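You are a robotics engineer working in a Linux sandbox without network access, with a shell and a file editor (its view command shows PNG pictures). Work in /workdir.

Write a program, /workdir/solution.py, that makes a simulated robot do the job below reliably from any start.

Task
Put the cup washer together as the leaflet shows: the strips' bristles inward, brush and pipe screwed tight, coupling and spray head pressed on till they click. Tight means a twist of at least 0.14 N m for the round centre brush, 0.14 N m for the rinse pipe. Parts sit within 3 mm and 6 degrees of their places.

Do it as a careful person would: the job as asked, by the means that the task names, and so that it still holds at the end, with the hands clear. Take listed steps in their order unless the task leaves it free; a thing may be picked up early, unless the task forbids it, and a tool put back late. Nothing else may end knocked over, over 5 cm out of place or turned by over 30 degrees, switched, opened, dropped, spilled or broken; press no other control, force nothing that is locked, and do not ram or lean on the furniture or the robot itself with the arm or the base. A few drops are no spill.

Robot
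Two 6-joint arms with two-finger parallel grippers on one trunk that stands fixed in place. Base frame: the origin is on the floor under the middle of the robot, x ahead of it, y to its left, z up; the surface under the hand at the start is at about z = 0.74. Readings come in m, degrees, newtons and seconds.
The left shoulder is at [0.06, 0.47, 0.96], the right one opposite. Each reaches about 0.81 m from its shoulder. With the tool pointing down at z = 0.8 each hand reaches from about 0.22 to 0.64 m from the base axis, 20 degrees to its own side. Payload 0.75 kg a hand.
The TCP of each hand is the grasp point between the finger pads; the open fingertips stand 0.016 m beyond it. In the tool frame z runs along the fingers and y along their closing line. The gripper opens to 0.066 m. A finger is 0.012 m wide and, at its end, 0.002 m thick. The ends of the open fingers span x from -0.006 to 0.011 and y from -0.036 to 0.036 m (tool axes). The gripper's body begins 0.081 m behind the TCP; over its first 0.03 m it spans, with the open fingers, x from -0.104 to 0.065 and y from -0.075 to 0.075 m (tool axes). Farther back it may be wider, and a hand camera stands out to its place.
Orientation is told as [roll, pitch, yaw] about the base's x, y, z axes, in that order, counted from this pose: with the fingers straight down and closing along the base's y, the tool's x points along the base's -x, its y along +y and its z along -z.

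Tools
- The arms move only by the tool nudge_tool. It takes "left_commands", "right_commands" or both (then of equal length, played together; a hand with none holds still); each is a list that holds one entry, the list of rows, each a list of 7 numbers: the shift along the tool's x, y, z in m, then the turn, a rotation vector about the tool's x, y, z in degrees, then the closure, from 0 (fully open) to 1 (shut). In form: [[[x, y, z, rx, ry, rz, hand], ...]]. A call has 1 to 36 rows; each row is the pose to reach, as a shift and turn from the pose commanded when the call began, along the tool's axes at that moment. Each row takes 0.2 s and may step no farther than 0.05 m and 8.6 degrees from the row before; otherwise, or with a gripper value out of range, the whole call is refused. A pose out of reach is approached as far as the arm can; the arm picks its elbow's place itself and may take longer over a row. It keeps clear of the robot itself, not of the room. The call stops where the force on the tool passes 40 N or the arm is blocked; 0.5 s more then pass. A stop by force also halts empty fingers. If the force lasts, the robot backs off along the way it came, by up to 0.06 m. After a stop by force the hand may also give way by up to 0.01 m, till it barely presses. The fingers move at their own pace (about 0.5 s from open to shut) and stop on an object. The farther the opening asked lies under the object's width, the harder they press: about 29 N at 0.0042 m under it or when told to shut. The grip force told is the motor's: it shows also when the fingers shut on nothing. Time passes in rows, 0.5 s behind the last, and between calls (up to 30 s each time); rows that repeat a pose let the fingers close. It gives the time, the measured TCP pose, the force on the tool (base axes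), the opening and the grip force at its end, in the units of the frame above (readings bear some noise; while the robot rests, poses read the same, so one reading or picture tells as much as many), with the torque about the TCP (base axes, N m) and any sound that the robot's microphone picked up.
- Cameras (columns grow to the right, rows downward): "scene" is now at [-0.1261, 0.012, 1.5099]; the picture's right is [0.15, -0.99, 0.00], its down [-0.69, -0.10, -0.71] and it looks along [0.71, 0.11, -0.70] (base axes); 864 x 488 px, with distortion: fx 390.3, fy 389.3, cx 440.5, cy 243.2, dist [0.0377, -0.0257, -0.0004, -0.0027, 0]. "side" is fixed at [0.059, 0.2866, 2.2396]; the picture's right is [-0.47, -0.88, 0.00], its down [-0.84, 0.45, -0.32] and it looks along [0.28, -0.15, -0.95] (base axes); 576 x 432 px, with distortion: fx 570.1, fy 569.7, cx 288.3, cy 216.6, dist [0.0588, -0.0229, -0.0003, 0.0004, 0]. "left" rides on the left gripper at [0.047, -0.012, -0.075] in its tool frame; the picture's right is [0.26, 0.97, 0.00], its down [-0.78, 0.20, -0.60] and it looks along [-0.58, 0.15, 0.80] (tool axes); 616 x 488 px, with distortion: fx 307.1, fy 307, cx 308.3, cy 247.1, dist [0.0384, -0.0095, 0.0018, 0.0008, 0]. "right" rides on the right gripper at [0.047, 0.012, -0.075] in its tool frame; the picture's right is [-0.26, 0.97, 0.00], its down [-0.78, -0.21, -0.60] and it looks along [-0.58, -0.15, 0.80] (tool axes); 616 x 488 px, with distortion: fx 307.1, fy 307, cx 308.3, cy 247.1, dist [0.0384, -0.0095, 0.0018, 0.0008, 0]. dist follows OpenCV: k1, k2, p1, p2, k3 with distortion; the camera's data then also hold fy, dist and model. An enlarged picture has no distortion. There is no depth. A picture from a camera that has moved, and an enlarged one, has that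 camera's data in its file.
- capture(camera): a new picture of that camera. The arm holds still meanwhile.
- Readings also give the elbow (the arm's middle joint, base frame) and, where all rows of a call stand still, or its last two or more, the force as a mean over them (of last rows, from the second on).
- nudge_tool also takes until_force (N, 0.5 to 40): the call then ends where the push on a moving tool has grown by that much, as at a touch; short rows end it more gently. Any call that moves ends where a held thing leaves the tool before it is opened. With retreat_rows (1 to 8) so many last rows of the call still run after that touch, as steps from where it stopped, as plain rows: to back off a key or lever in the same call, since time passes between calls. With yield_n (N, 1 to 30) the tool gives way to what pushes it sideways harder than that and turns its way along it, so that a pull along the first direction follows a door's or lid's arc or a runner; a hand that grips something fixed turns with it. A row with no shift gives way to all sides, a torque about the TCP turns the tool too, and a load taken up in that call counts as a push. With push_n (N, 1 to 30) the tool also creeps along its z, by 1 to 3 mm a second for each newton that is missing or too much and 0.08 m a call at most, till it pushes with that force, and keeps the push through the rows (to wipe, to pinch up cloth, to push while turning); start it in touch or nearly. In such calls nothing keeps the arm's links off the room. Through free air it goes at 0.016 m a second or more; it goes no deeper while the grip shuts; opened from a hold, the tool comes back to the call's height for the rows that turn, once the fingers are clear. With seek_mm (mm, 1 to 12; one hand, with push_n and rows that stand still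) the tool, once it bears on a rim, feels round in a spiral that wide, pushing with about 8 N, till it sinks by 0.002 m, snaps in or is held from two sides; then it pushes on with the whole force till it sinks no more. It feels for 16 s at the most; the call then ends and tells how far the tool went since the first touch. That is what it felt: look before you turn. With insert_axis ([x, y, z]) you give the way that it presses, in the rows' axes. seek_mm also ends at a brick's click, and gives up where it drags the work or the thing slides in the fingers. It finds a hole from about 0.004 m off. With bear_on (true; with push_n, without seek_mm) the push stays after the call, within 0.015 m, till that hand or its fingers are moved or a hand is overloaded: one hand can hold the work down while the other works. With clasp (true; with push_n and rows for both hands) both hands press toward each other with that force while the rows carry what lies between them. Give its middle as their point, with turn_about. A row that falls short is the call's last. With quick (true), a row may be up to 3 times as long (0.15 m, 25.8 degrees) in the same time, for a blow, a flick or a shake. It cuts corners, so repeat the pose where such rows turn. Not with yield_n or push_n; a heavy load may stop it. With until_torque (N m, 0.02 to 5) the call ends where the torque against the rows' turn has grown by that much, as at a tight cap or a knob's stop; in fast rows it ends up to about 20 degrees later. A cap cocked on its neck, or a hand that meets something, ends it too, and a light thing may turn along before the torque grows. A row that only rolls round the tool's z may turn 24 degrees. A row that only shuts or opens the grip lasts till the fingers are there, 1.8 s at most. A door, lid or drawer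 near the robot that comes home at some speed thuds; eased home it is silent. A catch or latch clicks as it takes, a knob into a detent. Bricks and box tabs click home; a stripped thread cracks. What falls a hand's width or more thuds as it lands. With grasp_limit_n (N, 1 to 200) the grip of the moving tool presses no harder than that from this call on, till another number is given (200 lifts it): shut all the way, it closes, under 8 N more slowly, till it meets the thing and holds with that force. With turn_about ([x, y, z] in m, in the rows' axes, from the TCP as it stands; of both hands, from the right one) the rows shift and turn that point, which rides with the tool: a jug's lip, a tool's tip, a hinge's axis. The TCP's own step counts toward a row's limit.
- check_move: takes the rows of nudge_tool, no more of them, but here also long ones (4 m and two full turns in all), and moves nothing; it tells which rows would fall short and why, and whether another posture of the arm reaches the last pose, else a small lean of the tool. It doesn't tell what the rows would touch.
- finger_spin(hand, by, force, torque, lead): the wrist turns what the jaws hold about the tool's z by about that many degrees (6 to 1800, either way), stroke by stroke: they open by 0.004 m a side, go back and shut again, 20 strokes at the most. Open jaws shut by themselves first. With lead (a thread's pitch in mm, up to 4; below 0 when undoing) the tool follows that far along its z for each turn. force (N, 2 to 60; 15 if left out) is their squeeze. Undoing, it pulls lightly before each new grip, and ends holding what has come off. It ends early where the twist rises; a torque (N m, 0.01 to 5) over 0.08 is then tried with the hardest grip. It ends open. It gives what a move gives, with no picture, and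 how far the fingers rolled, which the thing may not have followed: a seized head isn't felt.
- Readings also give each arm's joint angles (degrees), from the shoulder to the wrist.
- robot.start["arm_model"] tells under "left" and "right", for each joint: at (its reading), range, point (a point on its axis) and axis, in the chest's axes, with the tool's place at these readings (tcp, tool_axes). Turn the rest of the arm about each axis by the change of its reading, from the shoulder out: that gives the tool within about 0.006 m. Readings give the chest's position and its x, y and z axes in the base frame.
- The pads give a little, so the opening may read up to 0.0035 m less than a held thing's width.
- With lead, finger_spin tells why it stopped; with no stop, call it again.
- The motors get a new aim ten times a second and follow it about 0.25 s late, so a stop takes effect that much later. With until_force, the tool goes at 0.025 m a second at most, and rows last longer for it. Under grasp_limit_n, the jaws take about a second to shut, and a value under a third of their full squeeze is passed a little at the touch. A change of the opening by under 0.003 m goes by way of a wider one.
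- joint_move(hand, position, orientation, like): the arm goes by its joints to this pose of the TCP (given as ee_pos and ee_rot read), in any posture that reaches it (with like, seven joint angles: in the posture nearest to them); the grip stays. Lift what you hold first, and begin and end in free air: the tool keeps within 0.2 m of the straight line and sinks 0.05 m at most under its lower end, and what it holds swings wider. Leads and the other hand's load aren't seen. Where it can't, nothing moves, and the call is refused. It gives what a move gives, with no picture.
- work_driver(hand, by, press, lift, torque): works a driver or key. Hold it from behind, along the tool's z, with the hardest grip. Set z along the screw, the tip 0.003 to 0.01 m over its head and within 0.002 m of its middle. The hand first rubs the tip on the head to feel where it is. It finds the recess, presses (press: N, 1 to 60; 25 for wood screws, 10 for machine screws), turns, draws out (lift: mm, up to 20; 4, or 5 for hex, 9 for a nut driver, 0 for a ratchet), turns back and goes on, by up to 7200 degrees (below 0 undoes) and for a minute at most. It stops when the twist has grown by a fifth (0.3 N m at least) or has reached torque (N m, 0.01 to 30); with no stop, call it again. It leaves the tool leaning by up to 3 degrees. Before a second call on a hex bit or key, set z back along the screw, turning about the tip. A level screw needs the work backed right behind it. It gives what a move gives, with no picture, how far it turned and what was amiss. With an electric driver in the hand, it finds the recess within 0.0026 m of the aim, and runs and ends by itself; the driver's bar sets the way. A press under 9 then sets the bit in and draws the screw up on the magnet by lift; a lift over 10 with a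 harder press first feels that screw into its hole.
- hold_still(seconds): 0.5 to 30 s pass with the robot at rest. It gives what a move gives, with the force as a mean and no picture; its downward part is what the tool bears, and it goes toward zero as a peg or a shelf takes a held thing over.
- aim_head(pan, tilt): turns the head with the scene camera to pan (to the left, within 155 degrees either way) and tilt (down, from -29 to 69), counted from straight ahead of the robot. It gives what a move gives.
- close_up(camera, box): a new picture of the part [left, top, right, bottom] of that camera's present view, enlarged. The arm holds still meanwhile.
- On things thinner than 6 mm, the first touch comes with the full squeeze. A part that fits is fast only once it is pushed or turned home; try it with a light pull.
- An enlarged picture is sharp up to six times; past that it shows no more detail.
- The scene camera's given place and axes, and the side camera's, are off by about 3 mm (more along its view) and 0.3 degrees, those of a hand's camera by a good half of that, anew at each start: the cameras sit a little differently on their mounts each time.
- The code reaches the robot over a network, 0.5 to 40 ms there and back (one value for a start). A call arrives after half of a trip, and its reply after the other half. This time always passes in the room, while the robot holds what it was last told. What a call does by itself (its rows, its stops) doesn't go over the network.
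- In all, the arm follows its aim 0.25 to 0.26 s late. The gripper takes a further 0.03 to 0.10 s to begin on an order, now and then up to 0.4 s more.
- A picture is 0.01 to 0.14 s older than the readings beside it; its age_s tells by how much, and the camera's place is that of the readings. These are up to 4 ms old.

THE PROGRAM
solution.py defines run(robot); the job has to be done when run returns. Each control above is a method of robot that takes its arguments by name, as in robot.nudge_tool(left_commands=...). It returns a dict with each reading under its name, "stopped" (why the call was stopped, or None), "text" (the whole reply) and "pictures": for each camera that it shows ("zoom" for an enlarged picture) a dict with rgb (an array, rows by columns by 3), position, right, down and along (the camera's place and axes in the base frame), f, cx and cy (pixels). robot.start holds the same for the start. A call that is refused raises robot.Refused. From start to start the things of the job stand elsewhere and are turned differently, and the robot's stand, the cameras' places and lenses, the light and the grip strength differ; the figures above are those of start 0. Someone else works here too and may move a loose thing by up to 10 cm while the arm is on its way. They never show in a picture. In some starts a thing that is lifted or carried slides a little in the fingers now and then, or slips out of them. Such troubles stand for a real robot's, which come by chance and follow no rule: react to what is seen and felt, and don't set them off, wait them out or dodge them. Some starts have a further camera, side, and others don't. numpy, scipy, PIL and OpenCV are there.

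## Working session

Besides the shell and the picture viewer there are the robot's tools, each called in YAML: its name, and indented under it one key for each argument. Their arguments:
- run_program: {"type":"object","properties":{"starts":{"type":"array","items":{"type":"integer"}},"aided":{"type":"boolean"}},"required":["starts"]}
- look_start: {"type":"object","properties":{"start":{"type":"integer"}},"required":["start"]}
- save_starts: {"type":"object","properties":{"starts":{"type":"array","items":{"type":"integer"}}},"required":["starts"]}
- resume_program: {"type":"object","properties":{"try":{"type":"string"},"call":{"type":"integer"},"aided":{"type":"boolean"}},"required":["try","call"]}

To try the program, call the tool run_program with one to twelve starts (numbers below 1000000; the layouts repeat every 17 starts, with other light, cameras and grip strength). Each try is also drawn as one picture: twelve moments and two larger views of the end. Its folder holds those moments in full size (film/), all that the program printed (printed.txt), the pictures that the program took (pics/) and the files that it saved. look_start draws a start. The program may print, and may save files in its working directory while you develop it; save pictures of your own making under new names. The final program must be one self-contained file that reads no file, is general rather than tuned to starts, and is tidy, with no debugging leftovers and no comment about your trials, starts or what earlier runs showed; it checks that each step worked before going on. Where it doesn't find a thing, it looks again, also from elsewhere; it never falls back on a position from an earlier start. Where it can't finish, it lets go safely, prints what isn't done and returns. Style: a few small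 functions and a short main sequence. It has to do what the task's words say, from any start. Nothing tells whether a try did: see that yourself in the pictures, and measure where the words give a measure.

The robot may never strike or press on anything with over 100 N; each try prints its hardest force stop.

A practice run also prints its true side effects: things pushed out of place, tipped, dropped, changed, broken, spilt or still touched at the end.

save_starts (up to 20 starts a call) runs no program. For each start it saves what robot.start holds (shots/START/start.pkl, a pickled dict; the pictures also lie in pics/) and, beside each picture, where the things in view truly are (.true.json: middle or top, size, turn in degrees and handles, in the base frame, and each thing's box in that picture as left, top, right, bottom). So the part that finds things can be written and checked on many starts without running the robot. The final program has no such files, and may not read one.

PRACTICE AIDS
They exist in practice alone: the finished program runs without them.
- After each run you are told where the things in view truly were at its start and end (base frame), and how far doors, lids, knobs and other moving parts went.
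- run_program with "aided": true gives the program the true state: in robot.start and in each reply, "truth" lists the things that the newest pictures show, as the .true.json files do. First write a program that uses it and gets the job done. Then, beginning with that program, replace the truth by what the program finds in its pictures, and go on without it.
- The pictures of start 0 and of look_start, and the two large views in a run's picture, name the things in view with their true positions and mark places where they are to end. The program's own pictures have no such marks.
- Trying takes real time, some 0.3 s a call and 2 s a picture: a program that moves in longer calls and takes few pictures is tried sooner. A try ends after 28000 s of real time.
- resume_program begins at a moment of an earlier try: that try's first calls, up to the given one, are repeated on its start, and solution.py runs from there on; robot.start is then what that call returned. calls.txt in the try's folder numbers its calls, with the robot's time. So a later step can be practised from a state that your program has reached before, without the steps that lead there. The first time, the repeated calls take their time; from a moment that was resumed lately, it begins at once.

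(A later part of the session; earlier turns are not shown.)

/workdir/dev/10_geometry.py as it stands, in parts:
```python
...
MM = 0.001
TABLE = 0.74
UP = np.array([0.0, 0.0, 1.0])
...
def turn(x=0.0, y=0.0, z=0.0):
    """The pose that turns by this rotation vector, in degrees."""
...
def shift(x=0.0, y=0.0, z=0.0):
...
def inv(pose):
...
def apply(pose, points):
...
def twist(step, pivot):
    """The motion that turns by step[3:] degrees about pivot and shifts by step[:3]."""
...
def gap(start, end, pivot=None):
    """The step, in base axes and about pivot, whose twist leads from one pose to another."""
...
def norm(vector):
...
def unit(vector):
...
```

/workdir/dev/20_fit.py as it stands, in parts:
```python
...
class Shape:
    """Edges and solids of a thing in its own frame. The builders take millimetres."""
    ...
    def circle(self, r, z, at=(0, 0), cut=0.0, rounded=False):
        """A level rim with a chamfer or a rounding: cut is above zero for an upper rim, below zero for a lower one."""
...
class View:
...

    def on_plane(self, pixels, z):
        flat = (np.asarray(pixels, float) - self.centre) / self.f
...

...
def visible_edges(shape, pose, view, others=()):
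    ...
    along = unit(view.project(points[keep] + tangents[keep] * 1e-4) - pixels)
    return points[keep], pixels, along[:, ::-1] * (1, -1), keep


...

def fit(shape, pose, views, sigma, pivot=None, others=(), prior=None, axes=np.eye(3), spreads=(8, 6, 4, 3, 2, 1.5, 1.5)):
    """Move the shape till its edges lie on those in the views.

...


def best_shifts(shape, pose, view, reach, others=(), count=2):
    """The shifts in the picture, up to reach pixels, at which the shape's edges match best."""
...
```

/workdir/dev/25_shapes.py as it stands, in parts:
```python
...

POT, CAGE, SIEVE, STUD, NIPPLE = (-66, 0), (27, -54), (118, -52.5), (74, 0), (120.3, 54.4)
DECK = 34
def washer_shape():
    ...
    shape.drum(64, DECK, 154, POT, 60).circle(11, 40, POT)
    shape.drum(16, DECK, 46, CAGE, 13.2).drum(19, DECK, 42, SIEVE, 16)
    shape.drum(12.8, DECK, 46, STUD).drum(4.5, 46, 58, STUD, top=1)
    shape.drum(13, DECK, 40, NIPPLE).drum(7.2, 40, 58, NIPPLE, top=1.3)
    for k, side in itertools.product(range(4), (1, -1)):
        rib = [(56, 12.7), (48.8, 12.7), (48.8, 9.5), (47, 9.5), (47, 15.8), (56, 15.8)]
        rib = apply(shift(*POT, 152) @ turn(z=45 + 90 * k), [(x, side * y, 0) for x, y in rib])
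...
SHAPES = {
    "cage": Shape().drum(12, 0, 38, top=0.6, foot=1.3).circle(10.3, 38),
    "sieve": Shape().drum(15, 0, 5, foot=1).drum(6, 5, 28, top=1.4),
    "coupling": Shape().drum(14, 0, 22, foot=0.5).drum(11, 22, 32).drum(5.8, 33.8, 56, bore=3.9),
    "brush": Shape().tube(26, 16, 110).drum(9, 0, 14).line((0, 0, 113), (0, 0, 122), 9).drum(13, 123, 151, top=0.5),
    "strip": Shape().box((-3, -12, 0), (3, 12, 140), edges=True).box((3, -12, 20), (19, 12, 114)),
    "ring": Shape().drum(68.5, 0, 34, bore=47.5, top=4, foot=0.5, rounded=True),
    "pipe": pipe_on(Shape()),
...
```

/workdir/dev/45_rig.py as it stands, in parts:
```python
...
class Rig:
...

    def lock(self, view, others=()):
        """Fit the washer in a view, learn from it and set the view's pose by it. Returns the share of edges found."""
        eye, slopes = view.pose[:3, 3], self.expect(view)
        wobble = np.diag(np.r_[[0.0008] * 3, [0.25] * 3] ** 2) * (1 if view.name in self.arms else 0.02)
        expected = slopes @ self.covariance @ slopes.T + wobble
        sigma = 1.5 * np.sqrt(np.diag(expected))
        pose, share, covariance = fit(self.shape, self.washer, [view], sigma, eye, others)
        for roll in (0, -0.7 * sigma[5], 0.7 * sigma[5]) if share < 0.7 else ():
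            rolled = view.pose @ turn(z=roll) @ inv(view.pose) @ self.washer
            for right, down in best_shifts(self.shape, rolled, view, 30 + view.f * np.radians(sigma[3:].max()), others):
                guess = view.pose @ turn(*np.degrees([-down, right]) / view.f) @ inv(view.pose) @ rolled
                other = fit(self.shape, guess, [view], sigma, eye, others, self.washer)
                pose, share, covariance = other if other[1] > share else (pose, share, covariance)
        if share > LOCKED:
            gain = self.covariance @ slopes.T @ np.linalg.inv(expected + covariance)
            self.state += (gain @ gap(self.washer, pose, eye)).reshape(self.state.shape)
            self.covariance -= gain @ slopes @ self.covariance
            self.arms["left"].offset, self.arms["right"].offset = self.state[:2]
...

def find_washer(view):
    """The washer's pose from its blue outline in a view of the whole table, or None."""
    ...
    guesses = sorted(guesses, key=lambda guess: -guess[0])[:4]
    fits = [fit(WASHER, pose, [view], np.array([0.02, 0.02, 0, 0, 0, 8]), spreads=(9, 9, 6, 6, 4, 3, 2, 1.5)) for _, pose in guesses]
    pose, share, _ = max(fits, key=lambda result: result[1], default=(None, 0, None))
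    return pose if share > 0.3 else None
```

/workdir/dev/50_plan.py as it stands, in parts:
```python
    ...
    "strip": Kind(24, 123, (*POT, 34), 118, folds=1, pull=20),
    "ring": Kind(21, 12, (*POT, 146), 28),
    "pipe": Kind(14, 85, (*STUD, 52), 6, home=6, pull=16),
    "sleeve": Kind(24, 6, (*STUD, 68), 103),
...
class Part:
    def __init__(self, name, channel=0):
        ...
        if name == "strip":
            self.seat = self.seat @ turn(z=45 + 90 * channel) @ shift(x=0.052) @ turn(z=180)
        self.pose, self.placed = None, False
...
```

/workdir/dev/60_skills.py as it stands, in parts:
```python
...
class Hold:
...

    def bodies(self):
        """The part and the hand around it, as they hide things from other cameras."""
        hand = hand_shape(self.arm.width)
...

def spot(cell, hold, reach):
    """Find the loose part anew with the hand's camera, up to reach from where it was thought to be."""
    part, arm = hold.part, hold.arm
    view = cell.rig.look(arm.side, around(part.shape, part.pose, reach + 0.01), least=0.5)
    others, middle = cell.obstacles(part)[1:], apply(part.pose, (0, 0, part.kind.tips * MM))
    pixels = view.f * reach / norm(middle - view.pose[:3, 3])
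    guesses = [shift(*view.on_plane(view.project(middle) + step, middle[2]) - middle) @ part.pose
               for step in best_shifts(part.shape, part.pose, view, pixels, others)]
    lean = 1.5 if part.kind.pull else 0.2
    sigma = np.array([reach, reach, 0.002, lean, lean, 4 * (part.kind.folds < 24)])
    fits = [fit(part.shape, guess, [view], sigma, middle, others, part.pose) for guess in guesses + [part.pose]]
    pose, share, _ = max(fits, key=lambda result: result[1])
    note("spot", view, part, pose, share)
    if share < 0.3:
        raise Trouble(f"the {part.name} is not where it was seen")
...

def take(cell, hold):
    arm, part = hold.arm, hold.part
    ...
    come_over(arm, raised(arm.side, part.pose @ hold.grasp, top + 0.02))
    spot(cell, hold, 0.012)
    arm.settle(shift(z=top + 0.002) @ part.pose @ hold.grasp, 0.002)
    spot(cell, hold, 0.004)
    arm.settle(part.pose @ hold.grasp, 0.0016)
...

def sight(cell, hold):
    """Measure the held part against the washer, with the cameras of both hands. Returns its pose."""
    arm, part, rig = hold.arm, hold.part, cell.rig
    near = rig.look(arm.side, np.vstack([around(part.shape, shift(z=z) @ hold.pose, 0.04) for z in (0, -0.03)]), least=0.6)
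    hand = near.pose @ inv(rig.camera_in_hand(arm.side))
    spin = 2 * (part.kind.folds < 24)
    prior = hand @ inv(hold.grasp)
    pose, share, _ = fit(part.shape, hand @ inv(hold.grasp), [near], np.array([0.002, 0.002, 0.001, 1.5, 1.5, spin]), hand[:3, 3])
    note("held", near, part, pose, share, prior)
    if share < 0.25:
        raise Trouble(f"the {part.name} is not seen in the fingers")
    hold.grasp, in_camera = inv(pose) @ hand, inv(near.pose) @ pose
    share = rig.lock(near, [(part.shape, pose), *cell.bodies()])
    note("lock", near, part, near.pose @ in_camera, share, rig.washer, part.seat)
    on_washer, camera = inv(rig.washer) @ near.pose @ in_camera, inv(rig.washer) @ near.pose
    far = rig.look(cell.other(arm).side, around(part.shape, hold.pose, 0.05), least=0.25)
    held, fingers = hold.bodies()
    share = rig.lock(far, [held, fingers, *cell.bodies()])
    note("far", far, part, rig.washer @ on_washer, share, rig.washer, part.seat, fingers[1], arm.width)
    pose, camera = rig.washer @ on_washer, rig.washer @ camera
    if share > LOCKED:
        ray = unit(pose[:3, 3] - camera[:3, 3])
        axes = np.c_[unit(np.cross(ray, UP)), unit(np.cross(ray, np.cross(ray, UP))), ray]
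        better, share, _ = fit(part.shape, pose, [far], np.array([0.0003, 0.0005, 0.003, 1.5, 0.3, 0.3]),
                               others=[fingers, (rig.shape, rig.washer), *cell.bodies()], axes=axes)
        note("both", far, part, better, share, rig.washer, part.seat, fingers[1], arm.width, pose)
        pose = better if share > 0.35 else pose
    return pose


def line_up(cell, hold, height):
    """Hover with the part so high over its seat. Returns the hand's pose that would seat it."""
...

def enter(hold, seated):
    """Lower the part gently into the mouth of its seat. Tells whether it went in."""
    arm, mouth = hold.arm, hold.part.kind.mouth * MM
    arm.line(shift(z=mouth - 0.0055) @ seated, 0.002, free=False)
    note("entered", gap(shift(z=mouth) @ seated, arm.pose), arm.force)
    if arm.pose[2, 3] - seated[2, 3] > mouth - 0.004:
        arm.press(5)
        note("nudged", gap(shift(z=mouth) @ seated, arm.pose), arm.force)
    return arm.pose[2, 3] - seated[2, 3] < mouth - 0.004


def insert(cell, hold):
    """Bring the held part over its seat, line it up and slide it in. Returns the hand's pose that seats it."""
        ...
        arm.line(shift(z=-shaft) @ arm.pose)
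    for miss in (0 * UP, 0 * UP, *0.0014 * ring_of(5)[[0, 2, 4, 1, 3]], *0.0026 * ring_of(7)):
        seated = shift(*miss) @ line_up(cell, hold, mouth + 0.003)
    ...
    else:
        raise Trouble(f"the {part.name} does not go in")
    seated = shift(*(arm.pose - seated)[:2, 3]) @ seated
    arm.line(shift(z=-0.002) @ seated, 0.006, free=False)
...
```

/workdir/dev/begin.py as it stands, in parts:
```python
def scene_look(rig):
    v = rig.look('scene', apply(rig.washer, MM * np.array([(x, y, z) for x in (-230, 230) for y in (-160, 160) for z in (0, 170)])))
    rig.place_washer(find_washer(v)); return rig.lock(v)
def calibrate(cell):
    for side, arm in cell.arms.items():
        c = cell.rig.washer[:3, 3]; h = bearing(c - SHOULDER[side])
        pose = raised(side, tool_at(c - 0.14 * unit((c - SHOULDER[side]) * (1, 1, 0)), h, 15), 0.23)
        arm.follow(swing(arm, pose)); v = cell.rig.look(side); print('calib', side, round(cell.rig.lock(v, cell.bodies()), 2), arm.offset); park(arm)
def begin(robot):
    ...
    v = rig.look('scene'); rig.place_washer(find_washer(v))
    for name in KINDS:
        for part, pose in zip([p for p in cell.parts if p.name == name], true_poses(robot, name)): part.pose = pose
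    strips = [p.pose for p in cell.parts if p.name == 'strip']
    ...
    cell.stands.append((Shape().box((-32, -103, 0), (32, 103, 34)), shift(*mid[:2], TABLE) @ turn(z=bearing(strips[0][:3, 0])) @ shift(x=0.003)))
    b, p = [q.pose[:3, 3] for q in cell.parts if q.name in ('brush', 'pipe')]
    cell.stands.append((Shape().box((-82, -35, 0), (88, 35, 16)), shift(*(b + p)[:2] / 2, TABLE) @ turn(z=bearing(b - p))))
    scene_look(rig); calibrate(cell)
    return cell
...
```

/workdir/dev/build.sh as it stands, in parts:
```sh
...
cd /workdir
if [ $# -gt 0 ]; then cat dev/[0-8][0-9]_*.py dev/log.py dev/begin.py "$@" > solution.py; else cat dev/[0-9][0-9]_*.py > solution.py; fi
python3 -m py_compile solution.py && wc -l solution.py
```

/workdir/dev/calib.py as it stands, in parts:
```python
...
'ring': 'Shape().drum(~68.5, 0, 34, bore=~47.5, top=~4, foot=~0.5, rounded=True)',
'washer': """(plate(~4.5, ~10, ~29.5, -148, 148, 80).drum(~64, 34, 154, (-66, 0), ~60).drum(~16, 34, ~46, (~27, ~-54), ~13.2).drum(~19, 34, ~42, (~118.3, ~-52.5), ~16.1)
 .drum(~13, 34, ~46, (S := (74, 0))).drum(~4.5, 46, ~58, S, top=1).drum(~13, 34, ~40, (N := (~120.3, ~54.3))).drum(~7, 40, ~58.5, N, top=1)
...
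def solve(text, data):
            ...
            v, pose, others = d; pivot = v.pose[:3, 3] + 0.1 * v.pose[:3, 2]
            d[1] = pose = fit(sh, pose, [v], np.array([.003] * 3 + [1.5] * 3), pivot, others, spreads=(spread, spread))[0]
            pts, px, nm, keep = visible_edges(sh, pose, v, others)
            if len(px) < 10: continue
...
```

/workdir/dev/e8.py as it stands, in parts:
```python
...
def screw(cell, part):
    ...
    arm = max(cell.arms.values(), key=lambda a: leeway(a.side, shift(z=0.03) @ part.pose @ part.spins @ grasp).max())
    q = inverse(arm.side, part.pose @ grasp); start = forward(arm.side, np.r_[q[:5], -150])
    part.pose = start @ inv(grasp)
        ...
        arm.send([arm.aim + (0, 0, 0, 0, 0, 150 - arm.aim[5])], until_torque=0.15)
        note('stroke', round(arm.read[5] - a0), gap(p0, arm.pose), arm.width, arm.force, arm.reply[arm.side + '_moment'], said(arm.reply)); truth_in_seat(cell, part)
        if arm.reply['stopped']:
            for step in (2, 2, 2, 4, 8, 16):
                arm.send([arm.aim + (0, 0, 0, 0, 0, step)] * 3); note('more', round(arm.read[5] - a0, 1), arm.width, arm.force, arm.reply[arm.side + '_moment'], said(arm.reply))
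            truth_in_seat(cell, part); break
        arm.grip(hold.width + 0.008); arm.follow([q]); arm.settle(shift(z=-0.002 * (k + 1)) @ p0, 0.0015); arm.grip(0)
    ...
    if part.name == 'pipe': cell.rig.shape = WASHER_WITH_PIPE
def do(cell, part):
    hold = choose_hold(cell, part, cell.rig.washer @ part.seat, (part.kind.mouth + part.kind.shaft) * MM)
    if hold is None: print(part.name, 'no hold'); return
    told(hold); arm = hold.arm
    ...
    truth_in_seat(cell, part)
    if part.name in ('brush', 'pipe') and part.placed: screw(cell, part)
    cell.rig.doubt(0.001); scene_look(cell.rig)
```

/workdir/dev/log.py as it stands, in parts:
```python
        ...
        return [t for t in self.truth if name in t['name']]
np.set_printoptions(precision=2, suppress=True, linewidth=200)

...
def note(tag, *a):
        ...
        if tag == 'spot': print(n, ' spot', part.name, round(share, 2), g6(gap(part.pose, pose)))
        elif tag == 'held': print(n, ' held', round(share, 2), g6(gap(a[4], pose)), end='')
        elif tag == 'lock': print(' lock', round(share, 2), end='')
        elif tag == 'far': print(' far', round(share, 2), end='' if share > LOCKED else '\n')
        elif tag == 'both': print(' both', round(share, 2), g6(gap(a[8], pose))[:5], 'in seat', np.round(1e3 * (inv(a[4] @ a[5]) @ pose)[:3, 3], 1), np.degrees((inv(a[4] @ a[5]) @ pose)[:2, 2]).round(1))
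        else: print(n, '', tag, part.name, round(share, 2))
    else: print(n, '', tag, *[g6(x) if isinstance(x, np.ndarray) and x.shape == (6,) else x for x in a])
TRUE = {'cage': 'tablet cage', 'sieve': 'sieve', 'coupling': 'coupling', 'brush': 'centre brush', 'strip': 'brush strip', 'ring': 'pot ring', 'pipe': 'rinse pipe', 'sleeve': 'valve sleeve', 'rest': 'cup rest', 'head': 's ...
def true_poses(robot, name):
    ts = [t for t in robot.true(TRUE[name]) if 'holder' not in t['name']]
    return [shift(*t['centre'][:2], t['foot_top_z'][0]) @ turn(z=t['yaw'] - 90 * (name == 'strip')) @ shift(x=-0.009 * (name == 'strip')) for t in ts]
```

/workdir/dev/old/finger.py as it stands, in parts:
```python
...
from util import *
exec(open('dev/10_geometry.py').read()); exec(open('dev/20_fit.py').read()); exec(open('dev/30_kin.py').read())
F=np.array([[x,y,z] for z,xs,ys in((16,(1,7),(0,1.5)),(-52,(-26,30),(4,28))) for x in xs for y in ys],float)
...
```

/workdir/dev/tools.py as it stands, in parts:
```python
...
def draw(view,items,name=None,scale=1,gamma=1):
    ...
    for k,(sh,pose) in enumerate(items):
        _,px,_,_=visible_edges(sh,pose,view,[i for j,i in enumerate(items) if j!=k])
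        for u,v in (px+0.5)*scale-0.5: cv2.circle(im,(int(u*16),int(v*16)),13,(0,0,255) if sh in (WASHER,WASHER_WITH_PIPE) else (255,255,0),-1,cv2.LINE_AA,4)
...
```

View /workdir/view/a.png

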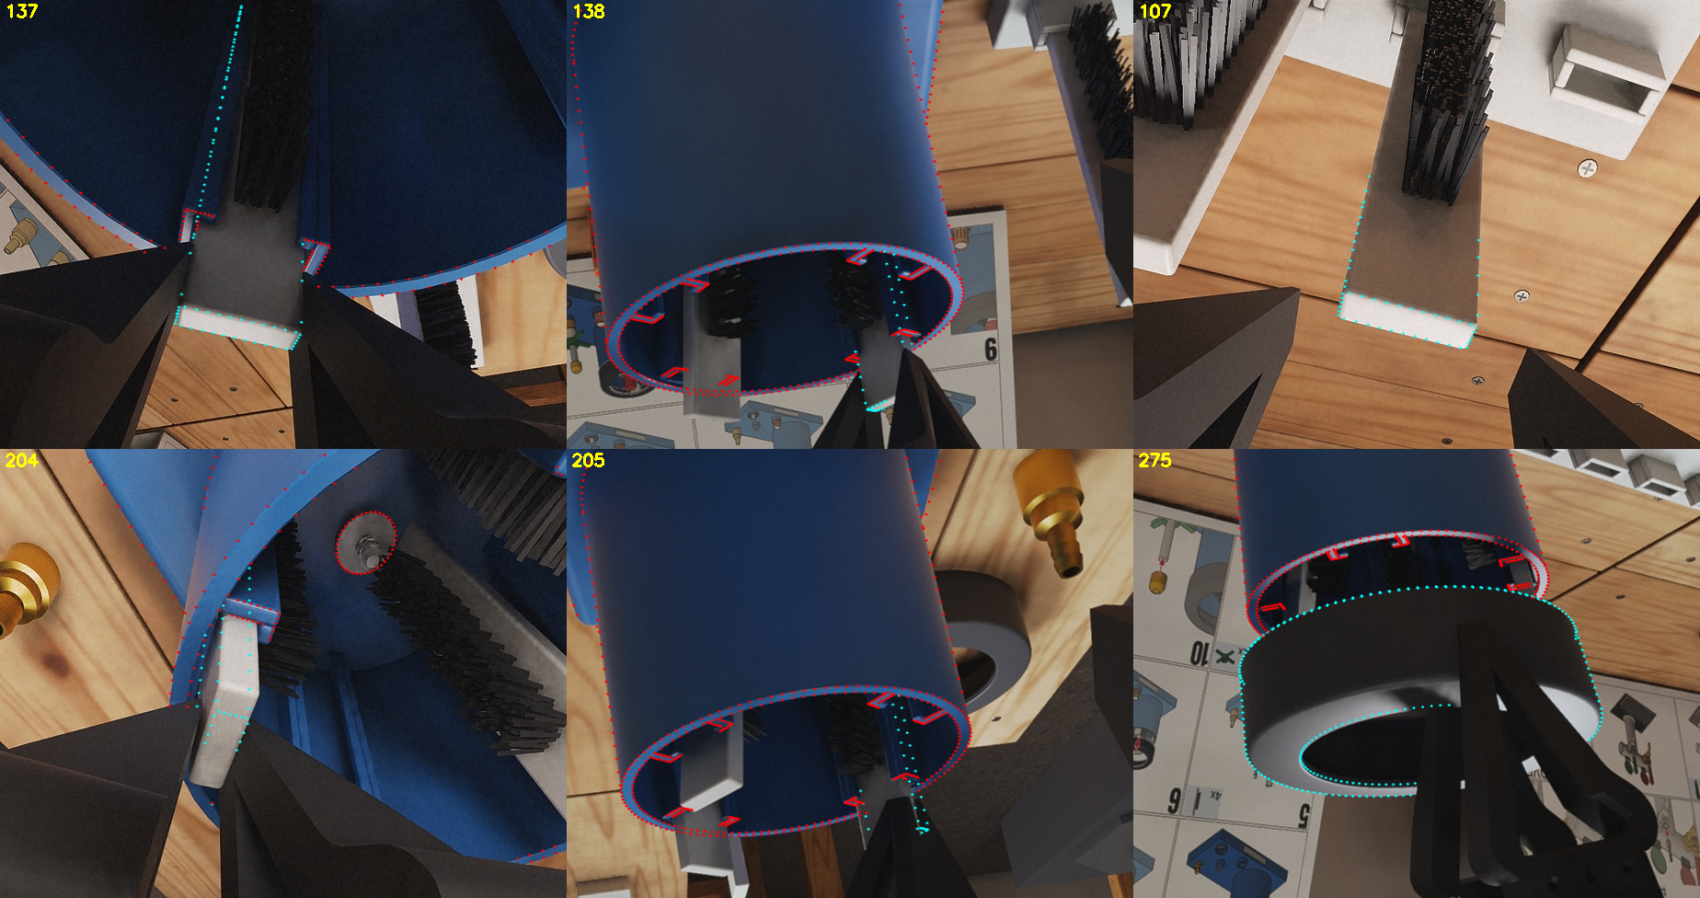

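```bash
cd /workdir
python3 - <<'E'
p='dev/20_fit.py'; s=open(p).read()
a=s.index('def fit(shape'); b=s.index('def best_shifts')
s=s[:a]+'''def doubt_of(sigmas, axes=np.eye(3)):
    """The covariance of a step that is uncertain by so many millimetres along and degrees about the axes."""
    basis = np.kron(np.eye(2), axes)
    return basis * np.maximum(np.multiply(sigmas, [MM] * 3 + [1] * 3), 1e-6) ** 2 @ basis.T


def repivot(doubt, offset):
    """The covariance of a step, told about a pivot that lies elsewhere by offset."""
    change = np.eye(6)
    change[:3, 3:] = np.radians(np.cross(np.eye(3), offset)).T
    return change @ doubt @ change.T


@dataclass
class Fit:
    pose: np.ndarray
    share: float  # of the visible edges that were found
    doubt: np.ndarray


def fit(shape, pose, view, doubt, pivot, others=(), prior=None, spreads=(8, 6, 4, 3, 2, 1.5, 1.5)):
    """Move the shape till its edges lie on those in the view; doubt tells how far, about pivot, it may be from prior."""
    prior = pose if prior is None else prior
    state, stiffness = gap(prior, pose, pivot), np.linalg.inv(doubt)
    for spread in spreads:
        points, pixels, normals = visible_edges(shape, pose, view, others)
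        if len(points) == 0:
            return Fit(prior, 0.0, doubt)
        offsets, found = edge_offsets(view, pixels, normals, spread)
        slope = np.einsum("ni,nij->nj", normals, view.slopes(points))
        jacobian = np.c_[slope, np.radians(np.cross(points - pivot - state[:3], slope))]
        weight = found / (1 + (offsets / spread) ** 2) / (spread ** 2 * (1 + len(points) / 60))
        matrix = stiffness + jacobian.T @ (jacobian * weight[:, None])
        state = state + np.linalg.solve(matrix, jacobian.T @ (offsets * weight) - stiffness @ state)
        pose = twist(state, pivot) @ prior
    return Fit(pose, (found * (np.abs(offsets) < spread)).sum() / max(len(points), 30), np.linalg.inv(matrix))


'''+'''def best_shifts(view, pixels, normals, reach):
    """The two shifts in the picture, up to reach pixels, at which some edges match best."""
    pick = np.linspace(0, len(pixels) - 1, min(len(pixels), 200)).astype(int)
    steps = np.linspace(-reach, reach, 41)
    grid, blur = np.stack(np.meshgrid(steps, steps), -1).reshape(-1, 2), 2.0 if reach > 30 else 1.0
    spots = pixels[pick] + grid[:, None]
    across = view.contrast(spots, normals[pick][None], blur)
    along = view.contrast(spots, normals[pick][None, :, ::-1] * (1, -1), blur)
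    score = ((across - 0.7 * along) * view.frames(spots)).mean(1)
    best = grid[score.argmax()]
    return best, grid[np.where(norm(grid - best) < 8, -1, score).argmax()]


def search(shape, prior, view, doubt, pivot, others=()):
    """Fit a shape from its prior pose and, unless that finds most edges, from other likely poses too."""
    fits, points = [fit(shape, prior, view, doubt, pivot, others)], visible_edges(shape, prior, view, others)[0]
    if fits[0].share < 0.75 and len(points) > 10:
        middle = points.mean(0)
        local, slopes, ray = repivot(doubt, middle - pivot), view.slopes(middle[None])[0], unit(middle - view.pose[:3, 3])
        blur, roll = slopes @ local[:3, :3] @ slopes.T + 4 * np.eye(2), np.sqrt(ray @ local[3:, 3:] @ ray)
        for angle in (0, -0.7 * roll, 0.7 * roll) if roll > 1.5 else (0,):
            rolled = twist(np.r_[0, 0, 0, angle * ray], middle) @ prior
            _, pixels, normals = visible_edges(shape, rolled, view, others)
            for step in best_shifts(view, pixels, normals, 15 + 1.5 * np.sqrt(blur.max())) if len(pixels) else ():
                guess = twist(local[:, :3] @ slopes.T @ np.linalg.solve(blur, step), middle) @ rolled
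                fits.append(fit(shape, guess, view, doubt, pivot, others, prior))
    return max(fits, key=lambda result: result.share)


'''
s=s.replace('''    return points[keep], pixels, along[:, ::-1] * (1, -1), keep''','''    return points[keep], pixels, along[:, ::-1] * (1, -1)''')
s=s.replace('''    def on_plane(self''','''    def slopes(self, points):
        """How the pixels of the points change as these move."""
        local = apply(inv(self.pose), points)[:, :, None]
        return (self.pose[:3, :2].T - local[:, :2] / local[:, 2:] * self.pose[:3, 2]) * self.f / local[:, 2:]

    def on_plane(self''')
open(p,'w').write(s)

p='dev/45_rig.py'; s=open(p).read()
a=s.index('    def lock(self'); b=s.index('def find_washer')
s=s[:a]+'''    def lock(self, view, others=()):
        """Fit the washer in a view, learn from it and set the view's pose by it; view.doubt is about the camera."""
        eye, slopes = view.pose[:3, 3], self.expect(view)
        wobble = doubt_of([0.8] * 3 + [0.25] * 3) * (1 if view.name in self.arms else 0.02)
        expected = slopes @ self.covariance @ slopes.T + wobble
        found = search(self.shape, self.washer, view, 2.25 * np.diag(np.diag(expected)), eye, others)
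        view.doubt = expected
        if found.share > LOCKED:
            gain = self.covariance @ slopes.T @ np.linalg.inv(expected + found.doubt)
            self.state += (gain @ gap(self.washer, found.pose, eye)).reshape(self.state.shape)
            self.covariance -= gain @ slopes @ self.covariance
            self.arms["left"].offset, self.arms["right"].offset = self.state[:2]
            view.pose, view.doubt = self.washer @ inv(found.pose) @ view.pose, found.doubt
        return found.share


'''+s[b:]
s=s.replace('''    fits = [fit(WASHER, pose, [view], np.array([0.02, 0.02, 0, 0, 0, 8]), spreads=(9, 9, 6, 6, 4, 3, 2, 1.5)) for _, pose in guesses]
    pose, share, _ = max(fits, key=lambda result: result[1], default=(None, 0, None))
    return pose if share > 0.3 else None''','''    fits = [fit(WASHER, pose, view, doubt_of([20, 20, 0, 0, 0, 8]), pose[:3, 3], spreads=(9, 9, 6, 6, 4, 3, 2, 1.5)) for _, pose in guesses]
    best = max(fits, key=lambda result: result.share, default=None)
    return best.pose if best and best.share > 0.3 else None''')
open(p,'w').write(s)

p='dev/60_skills.py'; s=open(p).read()
a=s.index('def spot('); b=s.index('def take(')
s=s[:a]+'''def spot(cell, hold, reach):
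    """Find the loose part anew with the hand's camera, about reach millimetres from where it was thought to be."""
    part, arm = hold.part, hold.arm
    view = cell.rig.look(arm.side, around(part.shape, part.pose, reach * MM + 0.01), least=0.5)
    lean, middle = 1.5 if part.kind.pull else 0.2, apply(part.pose, (0, 0, part.kind.tips * MM))
    doubt = doubt_of([reach, reach, 2, lean, lean, 4 * (part.kind.folds < 24)])
    found = search(part.shape, part.pose, view, doubt, middle, cell.obstacles(part)[1:])
    note("spot", view, part, found.pose, found.share)
    if found.share < 0.3:
        raise Trouble(f"the {part.name} is not where it was seen")
    part.pose = found.pose


'''+s[b:]
s=s.replace('spot(cell, hold, 0.012)','spot(cell, hold, 10)').replace('spot(cell, hold, 0.004)','spot(cell, hold, 3)')
a=s.index('def sight('); b=s.index('def line_up(')
s=s[:a]+'''def sight(cell, hold):
    """Measure the held part against the washer, with the cameras of both hands and of the head. Returns its pose."""
    arm, part, rig = hold.arm, hold.part, cell.rig
    near = rig.look(arm.side, np.vstack([around(part.shape, shift(z=z) @ hold.pose, 0.04) for z in (0, -0.03)]), least=0.6)
    hand = near.pose @ inv(rig.camera_in_hand(arm.side))
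    found = search(part.shape, hand @ inv(hold.grasp), near, hold.doubt(hand), hand[:3, 3])
    note("held", near, part, found.pose, found.share, hand @ inv(hold.grasp))
    if found.share < 0.25:
        raise Trouble(f"the {part.name} is not seen in the fingers")
    in_camera = inv(near.pose) @ found.pose
    share = rig.lock(near, [(part.shape, found.pose), *cell.bodies()])
    note("lock", near, part, near.pose @ in_camera, share, rig.washer, part.seat)
    on_washer, camera, pivot = inv(rig.washer) @ near.pose @ in_camera, inv(rig.washer) @ near.pose, hand[:3, 3]
    doubt = 4 * (found.doubt + repivot(near.doubt, pivot - near.pose[:3, 3])) + doubt_of([0.4] * 3 + [0.2] * 3)
    for name, least in ((cell.other(arm).side, 0.25), ("scene", 0.17)):
        view, (held, fingers) = rig.look(name, around(part.shape, hold.pose, 0.05), least), hold.bodies()
        share = rig.lock(view, [held, fingers, *cell.bodies()])
        note("far", view, part, rig.washer @ on_washer, share, rig.washer, part.seat, fingers[1], arm.width)
        if share > LOCKED:
            found = search(part.shape, rig.washer @ on_washer, view, doubt, pivot, [fingers, (rig.shape, rig.washer), *cell.bodies()])
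            note("both", view, part, found.pose, found.share, rig.washer, part.seat, fingers[1], arm.width, rig.washer @ on_washer)
            if found.share > 0.45:
                on_washer, doubt = inv(rig.washer) @ found.pose, found.doubt + doubt_of([0.3] * 3 + [0.1] * 3)
    hold.grasp = inv(on_washer) @ camera @ inv(rig.camera_in_hand(arm.side))
    note("=", part, rig.washer @ on_washer)
    return rig.washer @ on_washer


'''+s[b:]
s=s.replace('''    def bodies(self):
        """The part and''','''    def doubt(self, hand):
        """How the part may have moved in the fingers, about the TCP."""
        skew = 3 if self.part.name == "ring" else 1
        return doubt_of([2.5, 1.5, 2.5, skew, 2, 1.5], hand[:3, :3])

    def bodies(self):
        """The part and''')
a=s.index('def enter('); b=s.index('def insert(')
s=s[:a]+'''def enter(hold, seated):
    """Lower the part gently into the mouth of its seat. Tells whether it went in."""
    arm, mouth = hold.arm, hold.part.kind.mouth * MM
    arm.line(shift(z=mouth - 0.011) @ seated, 0.002, free=False)
    note("entered", gap(shift(z=mouth) @ seated, arm.pose), arm.force)
    return arm.pose[2, 3] - seated[2, 3] < mouth - 0.004


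'''+s[b:]
open(p,'w').write(s)

p='dev/25_shapes.py'; s=open(p).read()
s=s.replace('''.box((3, -12, 20), (19, 12, 114)),''','''.hull([(x, y * side, z) for x, y in ((3, 6.5), (20, 9)) for side in (1, -1) for z in (14, 114)]),''')
open(p,'w').write(s)
p='dev/50_plan.py'; s=open(p).read()
s=s.replace('shift(x=0.052)','shift(x=0.0542)').replace('"ring": Kind(21, 12, (*POT, 146), 28)','"ring": Kind(21, 12, (*POT, 146), 8, shaft=20)')
open(p,'w').write(s)
p='dev/log.py'; s=open(p).read()
a=s.index("        elif tag == 'held'")
s=s[:a]+'''        elif tag == 'held': print(n, ' held', round(share, 2), g6(gap(a[4], pose)), end='')
        elif tag == 'lock': print(' lock', round(share, 2), end='')
        elif tag == 'far': print(' |', view.name[0], round(share, 2), end='')
        elif tag == 'both': print('', round(share, 2), g6(gap(a[8], pose))[:3], end='')
        else: print(n, '', tag, part.name, round(share, 2))
    elif tag == '=':
        rel = inv(CELL.rig.washer @ a[0].seat) @ a[1]; print(' =', np.round(1e3 * rel[:3, 3], 1), np.degrees(rel[:2, 2]).round(1))
    else: print(n, '', tag, *[g6(x) if isinstance(x, np.ndarray) and x.shape == (6,) else x for x in a])
'''
s=s.replace("np.set_printoptions(precision=2, suppress=True, linewidth=200)","np.set_printoptions(precision=2, suppress=True, linewidth=200, formatter={'float': lambda x: f'{x:.3g}' if abs(x) < 100 else f'{x:.0f}'})")
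open(p,'w').write(s)
p='dev/tools.py'; s=open(p).read(); s=s.replace('_,px,_,_=','_,px,_='); open(p,'w').write(s)
p='dev/calib.py'; s=open(p).read()
s=s.replace("fit(sh, pose, [v], np.array([.003] * 3 + [1.5] * 3), pivot, others, spreads=(spread, spread))[0]","fit(sh, pose, v, doubt_of([3] * 3 + [1.5] * 3), pivot, others, spreads=(spread, spread)).pose")
s=s.replace("pts, px, nm, keep = visible_edges(sh, pose, v, others)","pts, px, nm = visible_edges(sh, pose, v, others); P, _, keep = sh.outline(apply(inv(pose), v.pose[:3, 3])); keep[keep] = v.shows(apply(pose, P)[keep], ((sh, pose), *others))")
s=s.replace("'washer': ","""'strip': 'Shape().box((-(t := ~3), -(w := ~12), 0), (t, w, 140), edges=True).hull([(x, y * side, z) for x, y in ((3, 6.5), (20, 9)) for side in (1, -1) for z in (14, 114)])',
'washer': """)
open(p,'w').write(s)
E
python3 dev/calib.py strip,ring,sieve 015_start9; python3 dev/calib.py washer 015_start9
```

```text
strip 32 views, share 0.83 Shape().box((-(t := 3.28), -(w := 11.79), 0), (t, w, 140), edges=True).hull([(x, y * side, z) for x, y in ((3, 6.5), (20, 9)) for side in (1, -1) for z in (14, 114)])
ring 13 views, share 0.86 Shape().drum(67.68, 0, 34, bore=46.68, top=6.84, foot=-0.01, rounded=True)
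sieve 12 views, share 0.81 Shape().drum(15, 0, 5.03, foot=0.02).drum(6.04, 5, 28, top=1.45)
washer 54 views, share 0.85 (plate(5.21?, 12.89?, 28.15?, -148, 148, 80).drum(64.01, 34, 154, (-66, 0), 60.10).drum(15.08, 34, 47.24, (25.73, -54.27), 12.30).drum(17.49, 34, 42.46, (118.25, -51.97), 15.51)
 .drum(12.63, 34, 45.60, (S := (74, 0))).drum(4.47, 46, 59.63, S, top=1).drum(12.70, 34, 39.58, (N := (120.47, 54.41))).drum(7.08, 40, 57.74, N, top=1)
 .ribs(12.97, 48.50?, 9.50?, 46.89, 16.01, 151.90))
```

```bash
cd /workdir && cat > /tmp/c.py <<'E'
import sys; sys.path.insert(0,'/workdir/dev')
from shownotes import *
run='runs/015_start9'; L,files=pics_of(run); N=pickle.load(open(run+'/notes.pkl','rb'))
tiles=[]
for n,at in ((24,SIEVE),(39,SIEVE),(40,SIEVE),(24,CAGE),(25,CAGE),(40,CAGE),(24,STUD),(87,NIPPLE)):
    nt=[x for x in N if x['n']==n and x['tag'] in('lock','far')][-1]; v=view_of(nt,files); W=nt['extra'][0]
    c=v.project(apply(W,np.array([*at,44])*MM)); d=norm(apply(W,np.array([*at,44])*MM)-v.pose[:3,3]); r=int(v.f*0.03/d)
    im=cv2.copyMakeBorder(v.rgb[:,:,::-1],400,400,400,400,0); x,y=(c+400).astype(int)
    crop=cv2.resize(im[y-r:y+r,x-r:x+r],(420,420),interpolation=cv2.INTER_CUBIC); crop=(255*(crop/255)**0.7).astype(np.uint8)
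    _,px,_=visible_edges(WASHER,W,v,[(SHAPES[nt['name']],nt['pose'])])
    for u,w in (px+400-(x-r,y-r)+0.5)*210/r-0.5:
        if 0<u<420 and 0<w<420: cv2.circle(crop,(int(u*16),int(w*16)),20,(0,0,255),-1,cv2.LINE_AA,4)
    tiles.append(crop)
cv2.imwrite('view/a.png',np.vstack([np.hstack(tiles[:4]),np.hstack(tiles[4:])]))
E
python3 /tmp/c.py
```

```text
(no output)
```

View /workdir/view/a.png

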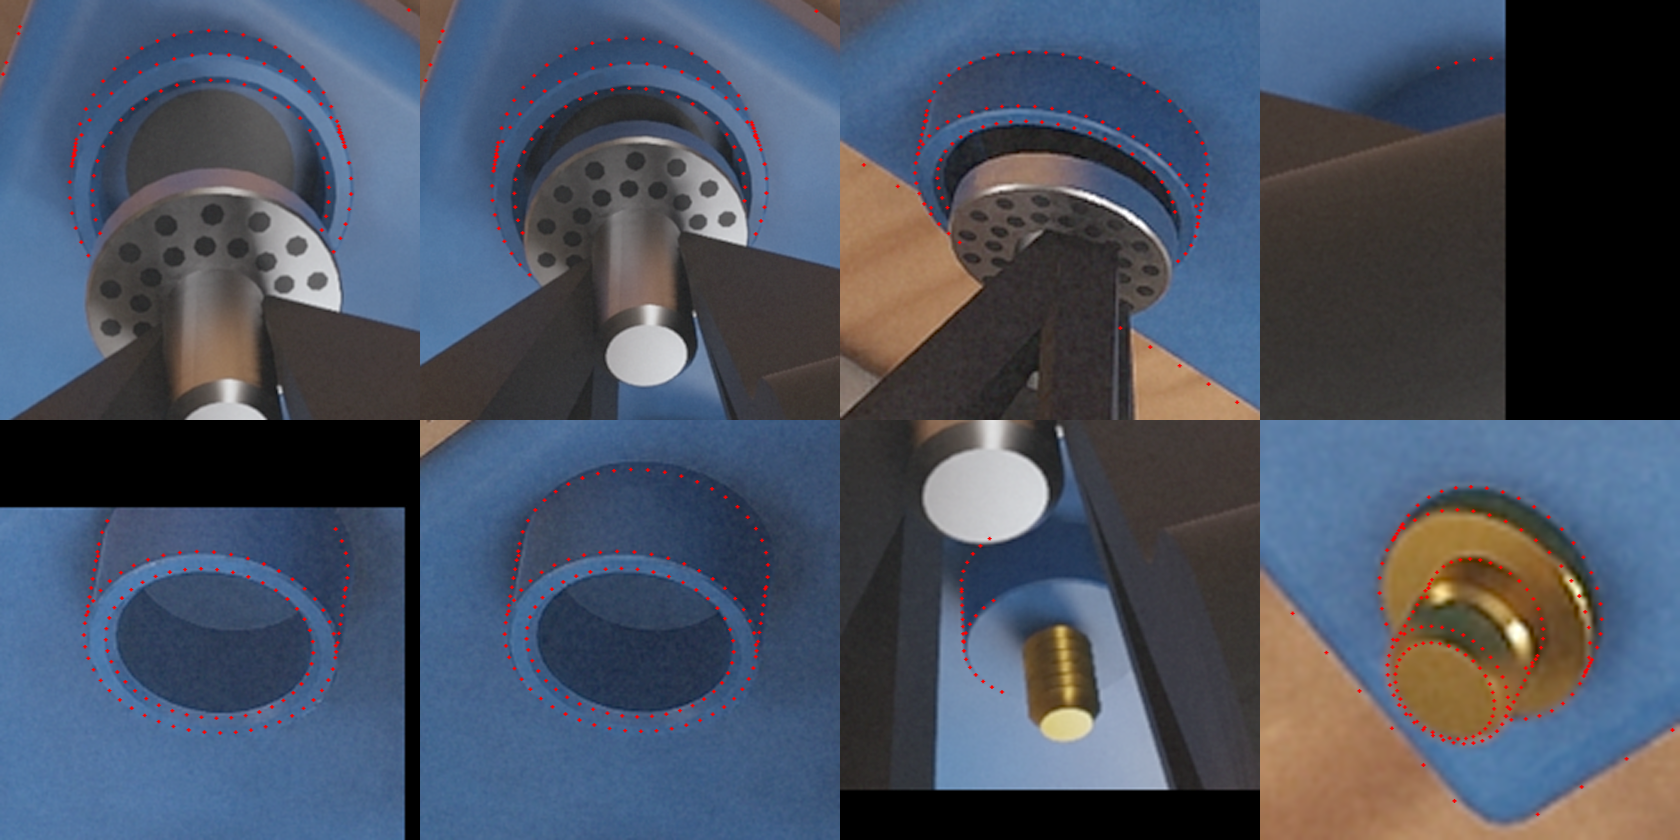

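```bash
cd /workdir && python3 - <<'E'
p='dev/25_shapes.py'; s=open(p).read()
s=s.replace('(-66, 0), (27, -54), (118, -52.5), (74, 0), (120.3, 54.4)','(-66, 0), (26, -54), (118, -52), (74, 0), (120.2, 54.2)')
s=s.replace('shape.drum(16, DECK, 46, CAGE, 13.2).drum(19, DECK, 42, SIEVE, 16)','shape.drum(15.5, DECK, 46.3, CAGE, 12.5, 0.8, rounded=True).drum(18.5, DECK, 42.2, SIEVE, 15.6, 0.8, rounded=True)')
s=s.replace('drum(4.5, 46, 58, STUD, top=1)','drum(4.5, 46, 59.3, STUD, top=1.2)').replace('shape.drum(13, DECK, 40, NIPPLE).drum(7.2,','shape.drum(12.8, DECK, 39.8, NIPPLE).drum(7.1,')
s=s.replace('[(56, 12.7), (48.8, 12.7), (48.8, 9.5), (47, 9.5), (47, 15.8), (56, 15.8)]','[(56, 12.9), (50, 12.9), (50, 9.5), (47, 9.5), (47, 16), (56, 16)]')
s=s.replace('drum(68.5, 0, 34, bore=47.5, top=4, foot=0.5, rounded=True)','drum(68, 0, 34, bore=47, top=6.5, rounded=True)').replace('drum(15, 0, 5, foot=1)','drum(15, 0, 5)')
s=s.replace('box((-3, -12, 0), (3, 12, 140), edges=True)','box((-3.1, -11.9, 0), (3.1, 11.9, 140), edges=True)')
open(p,'w').write(s)
p='dev/50_plan.py'; s=open(p).read()
s=s.replace('(*STUD, 52), 6, home','(*STUD, 52), 7, home')
open(p,'w').write(s)
p='dev/60_skills.py'; s=open(p).read()
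a=s.index('    for miss in (0 * UP'); b=s.index('    else:\n        raise Trouble(f"the {part.name} does not go in")')
s=s[:a]+'''    for attempt in range(22):
        if attempt % 2 == 0:
            aim = line_up(cell, hold, mouth + 0.003)
        seated = shift(*0.0006 * np.sqrt(max(attempt - 2, 0)) * turn(z=137.5 * attempt)[:3, 0]) @ aim
        if attempt:
            arm.settle(shift(z=mouth + 0.003) @ seated, 0.0009)
        if enter(hold, seated):
            break
        arm.line(shift(z=mouth + 0.003) @ seated, free=False)
'''+s[b:]
open(p,'w').write(s)
p='dev/begin.py'; s=open(p).read()
s=s.replace('''    rig.place_washer(find_washer(v)); return rig.lock(v)''','''    share = rig.lock(v, CELL.bodies())
    if share < 0.5:
        W = find_washer(v); print('refind', share, W is not None)
        if W is not None: rig.place_washer(W); share = rig.lock(v, CELL.bodies())
    return share''')
s=s.replace('''    for name in KINDS:
        for part''','''    for ys in ((0, 0.62), (-0.48, 0.14)): rig.look('scene', [(x, y, TABLE + z) for x in (0.24, 0.76) for y in ys for z in (0, 0.0)])
    rig.look('scene')
    for name in KINDS:
        for part''')
s=s.replace('''    scene_look(rig); calibrate(cell)''','''    scene_look(rig)
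    for part in cell.parts:
        if part.pose is not None: rig.look('scene', around(part.shape, part.pose, 0.02), 0.17)
    calibrate(cell)
    for name in KINDS:
        for part in [p for p in cell.parts if p.name == name and p.pose is None][:1]:
            for pose in true_poses(robot, name)[:1]: part.pose = pose''')
s=s.replace('''    b, p = [q.pose''','''    b, p = [q.pose''')
open(p,'w').write(s)
p='dev/e8.py'; s=open(p).read()
s=s.replace("; truth_in_seat(cell, part)\n        if arm.reply['stopped']:\n            for step in (2, 2, 2, 4, 8, 16):\n                arm.send([arm.aim + (0, 0, 0, 0, 0, step)] * 3); note('more', round(arm.read[5] - a0, 1), arm.width, arm.force, arm.reply[arm.side + '_moment'], said(arm.reply))\n","\n        if arm.reply['stopped']:\n")
s=s.replace("    q = inverse(arm.side, part.pose @ grasp); start","    if leeway(arm.side, shift(z=0.03) @ part.pose @ part.spins @ grasp).max() < 2: part.placed = True; print('no screw'); return\n    q = inverse(arm.side, part.pose @ grasp); start")
s=s.replace("def do(cell, part):\n","def do(cell, part):\n    if part.pose is None: print(part.name, 'unseen'); return\n")
s=s.replace("    if part.name in ('brush', 'pipe') and part.placed: screw(cell, part)\n","    try:\n        if part.name in ('brush', 'pipe') and part.placed: screw(cell, part)\n    except Trouble as e: print('TROUBLE', e); [park(a) for a in cell.arms.values()]\n")
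open(p,'w').write(s)
E
cat > dev/e9.py <<'E'
import sys, io
def run(robot):
    robot = Log(robot); out = sys.stdout; sys.stdout = buf = io.StringIO()
    try:
        cell = begin(robot)
        for part in cell.parts:
            if part.name == 'ring' and not all(p.placed for p in cell.parts if p.name == 'strip'): continue
            if part.name in ('sleeve', 'rest', 'head') and cell.rig.shape is WASHER: continue
            do(cell, part)
    finally:
        robot.save(); sys.stdout = out; open('detail.txt', 'w').write(buf.getvalue())
E
dev/build.sh dev/e8.py dev/e9.py
```

```text
1131 solution.py
```

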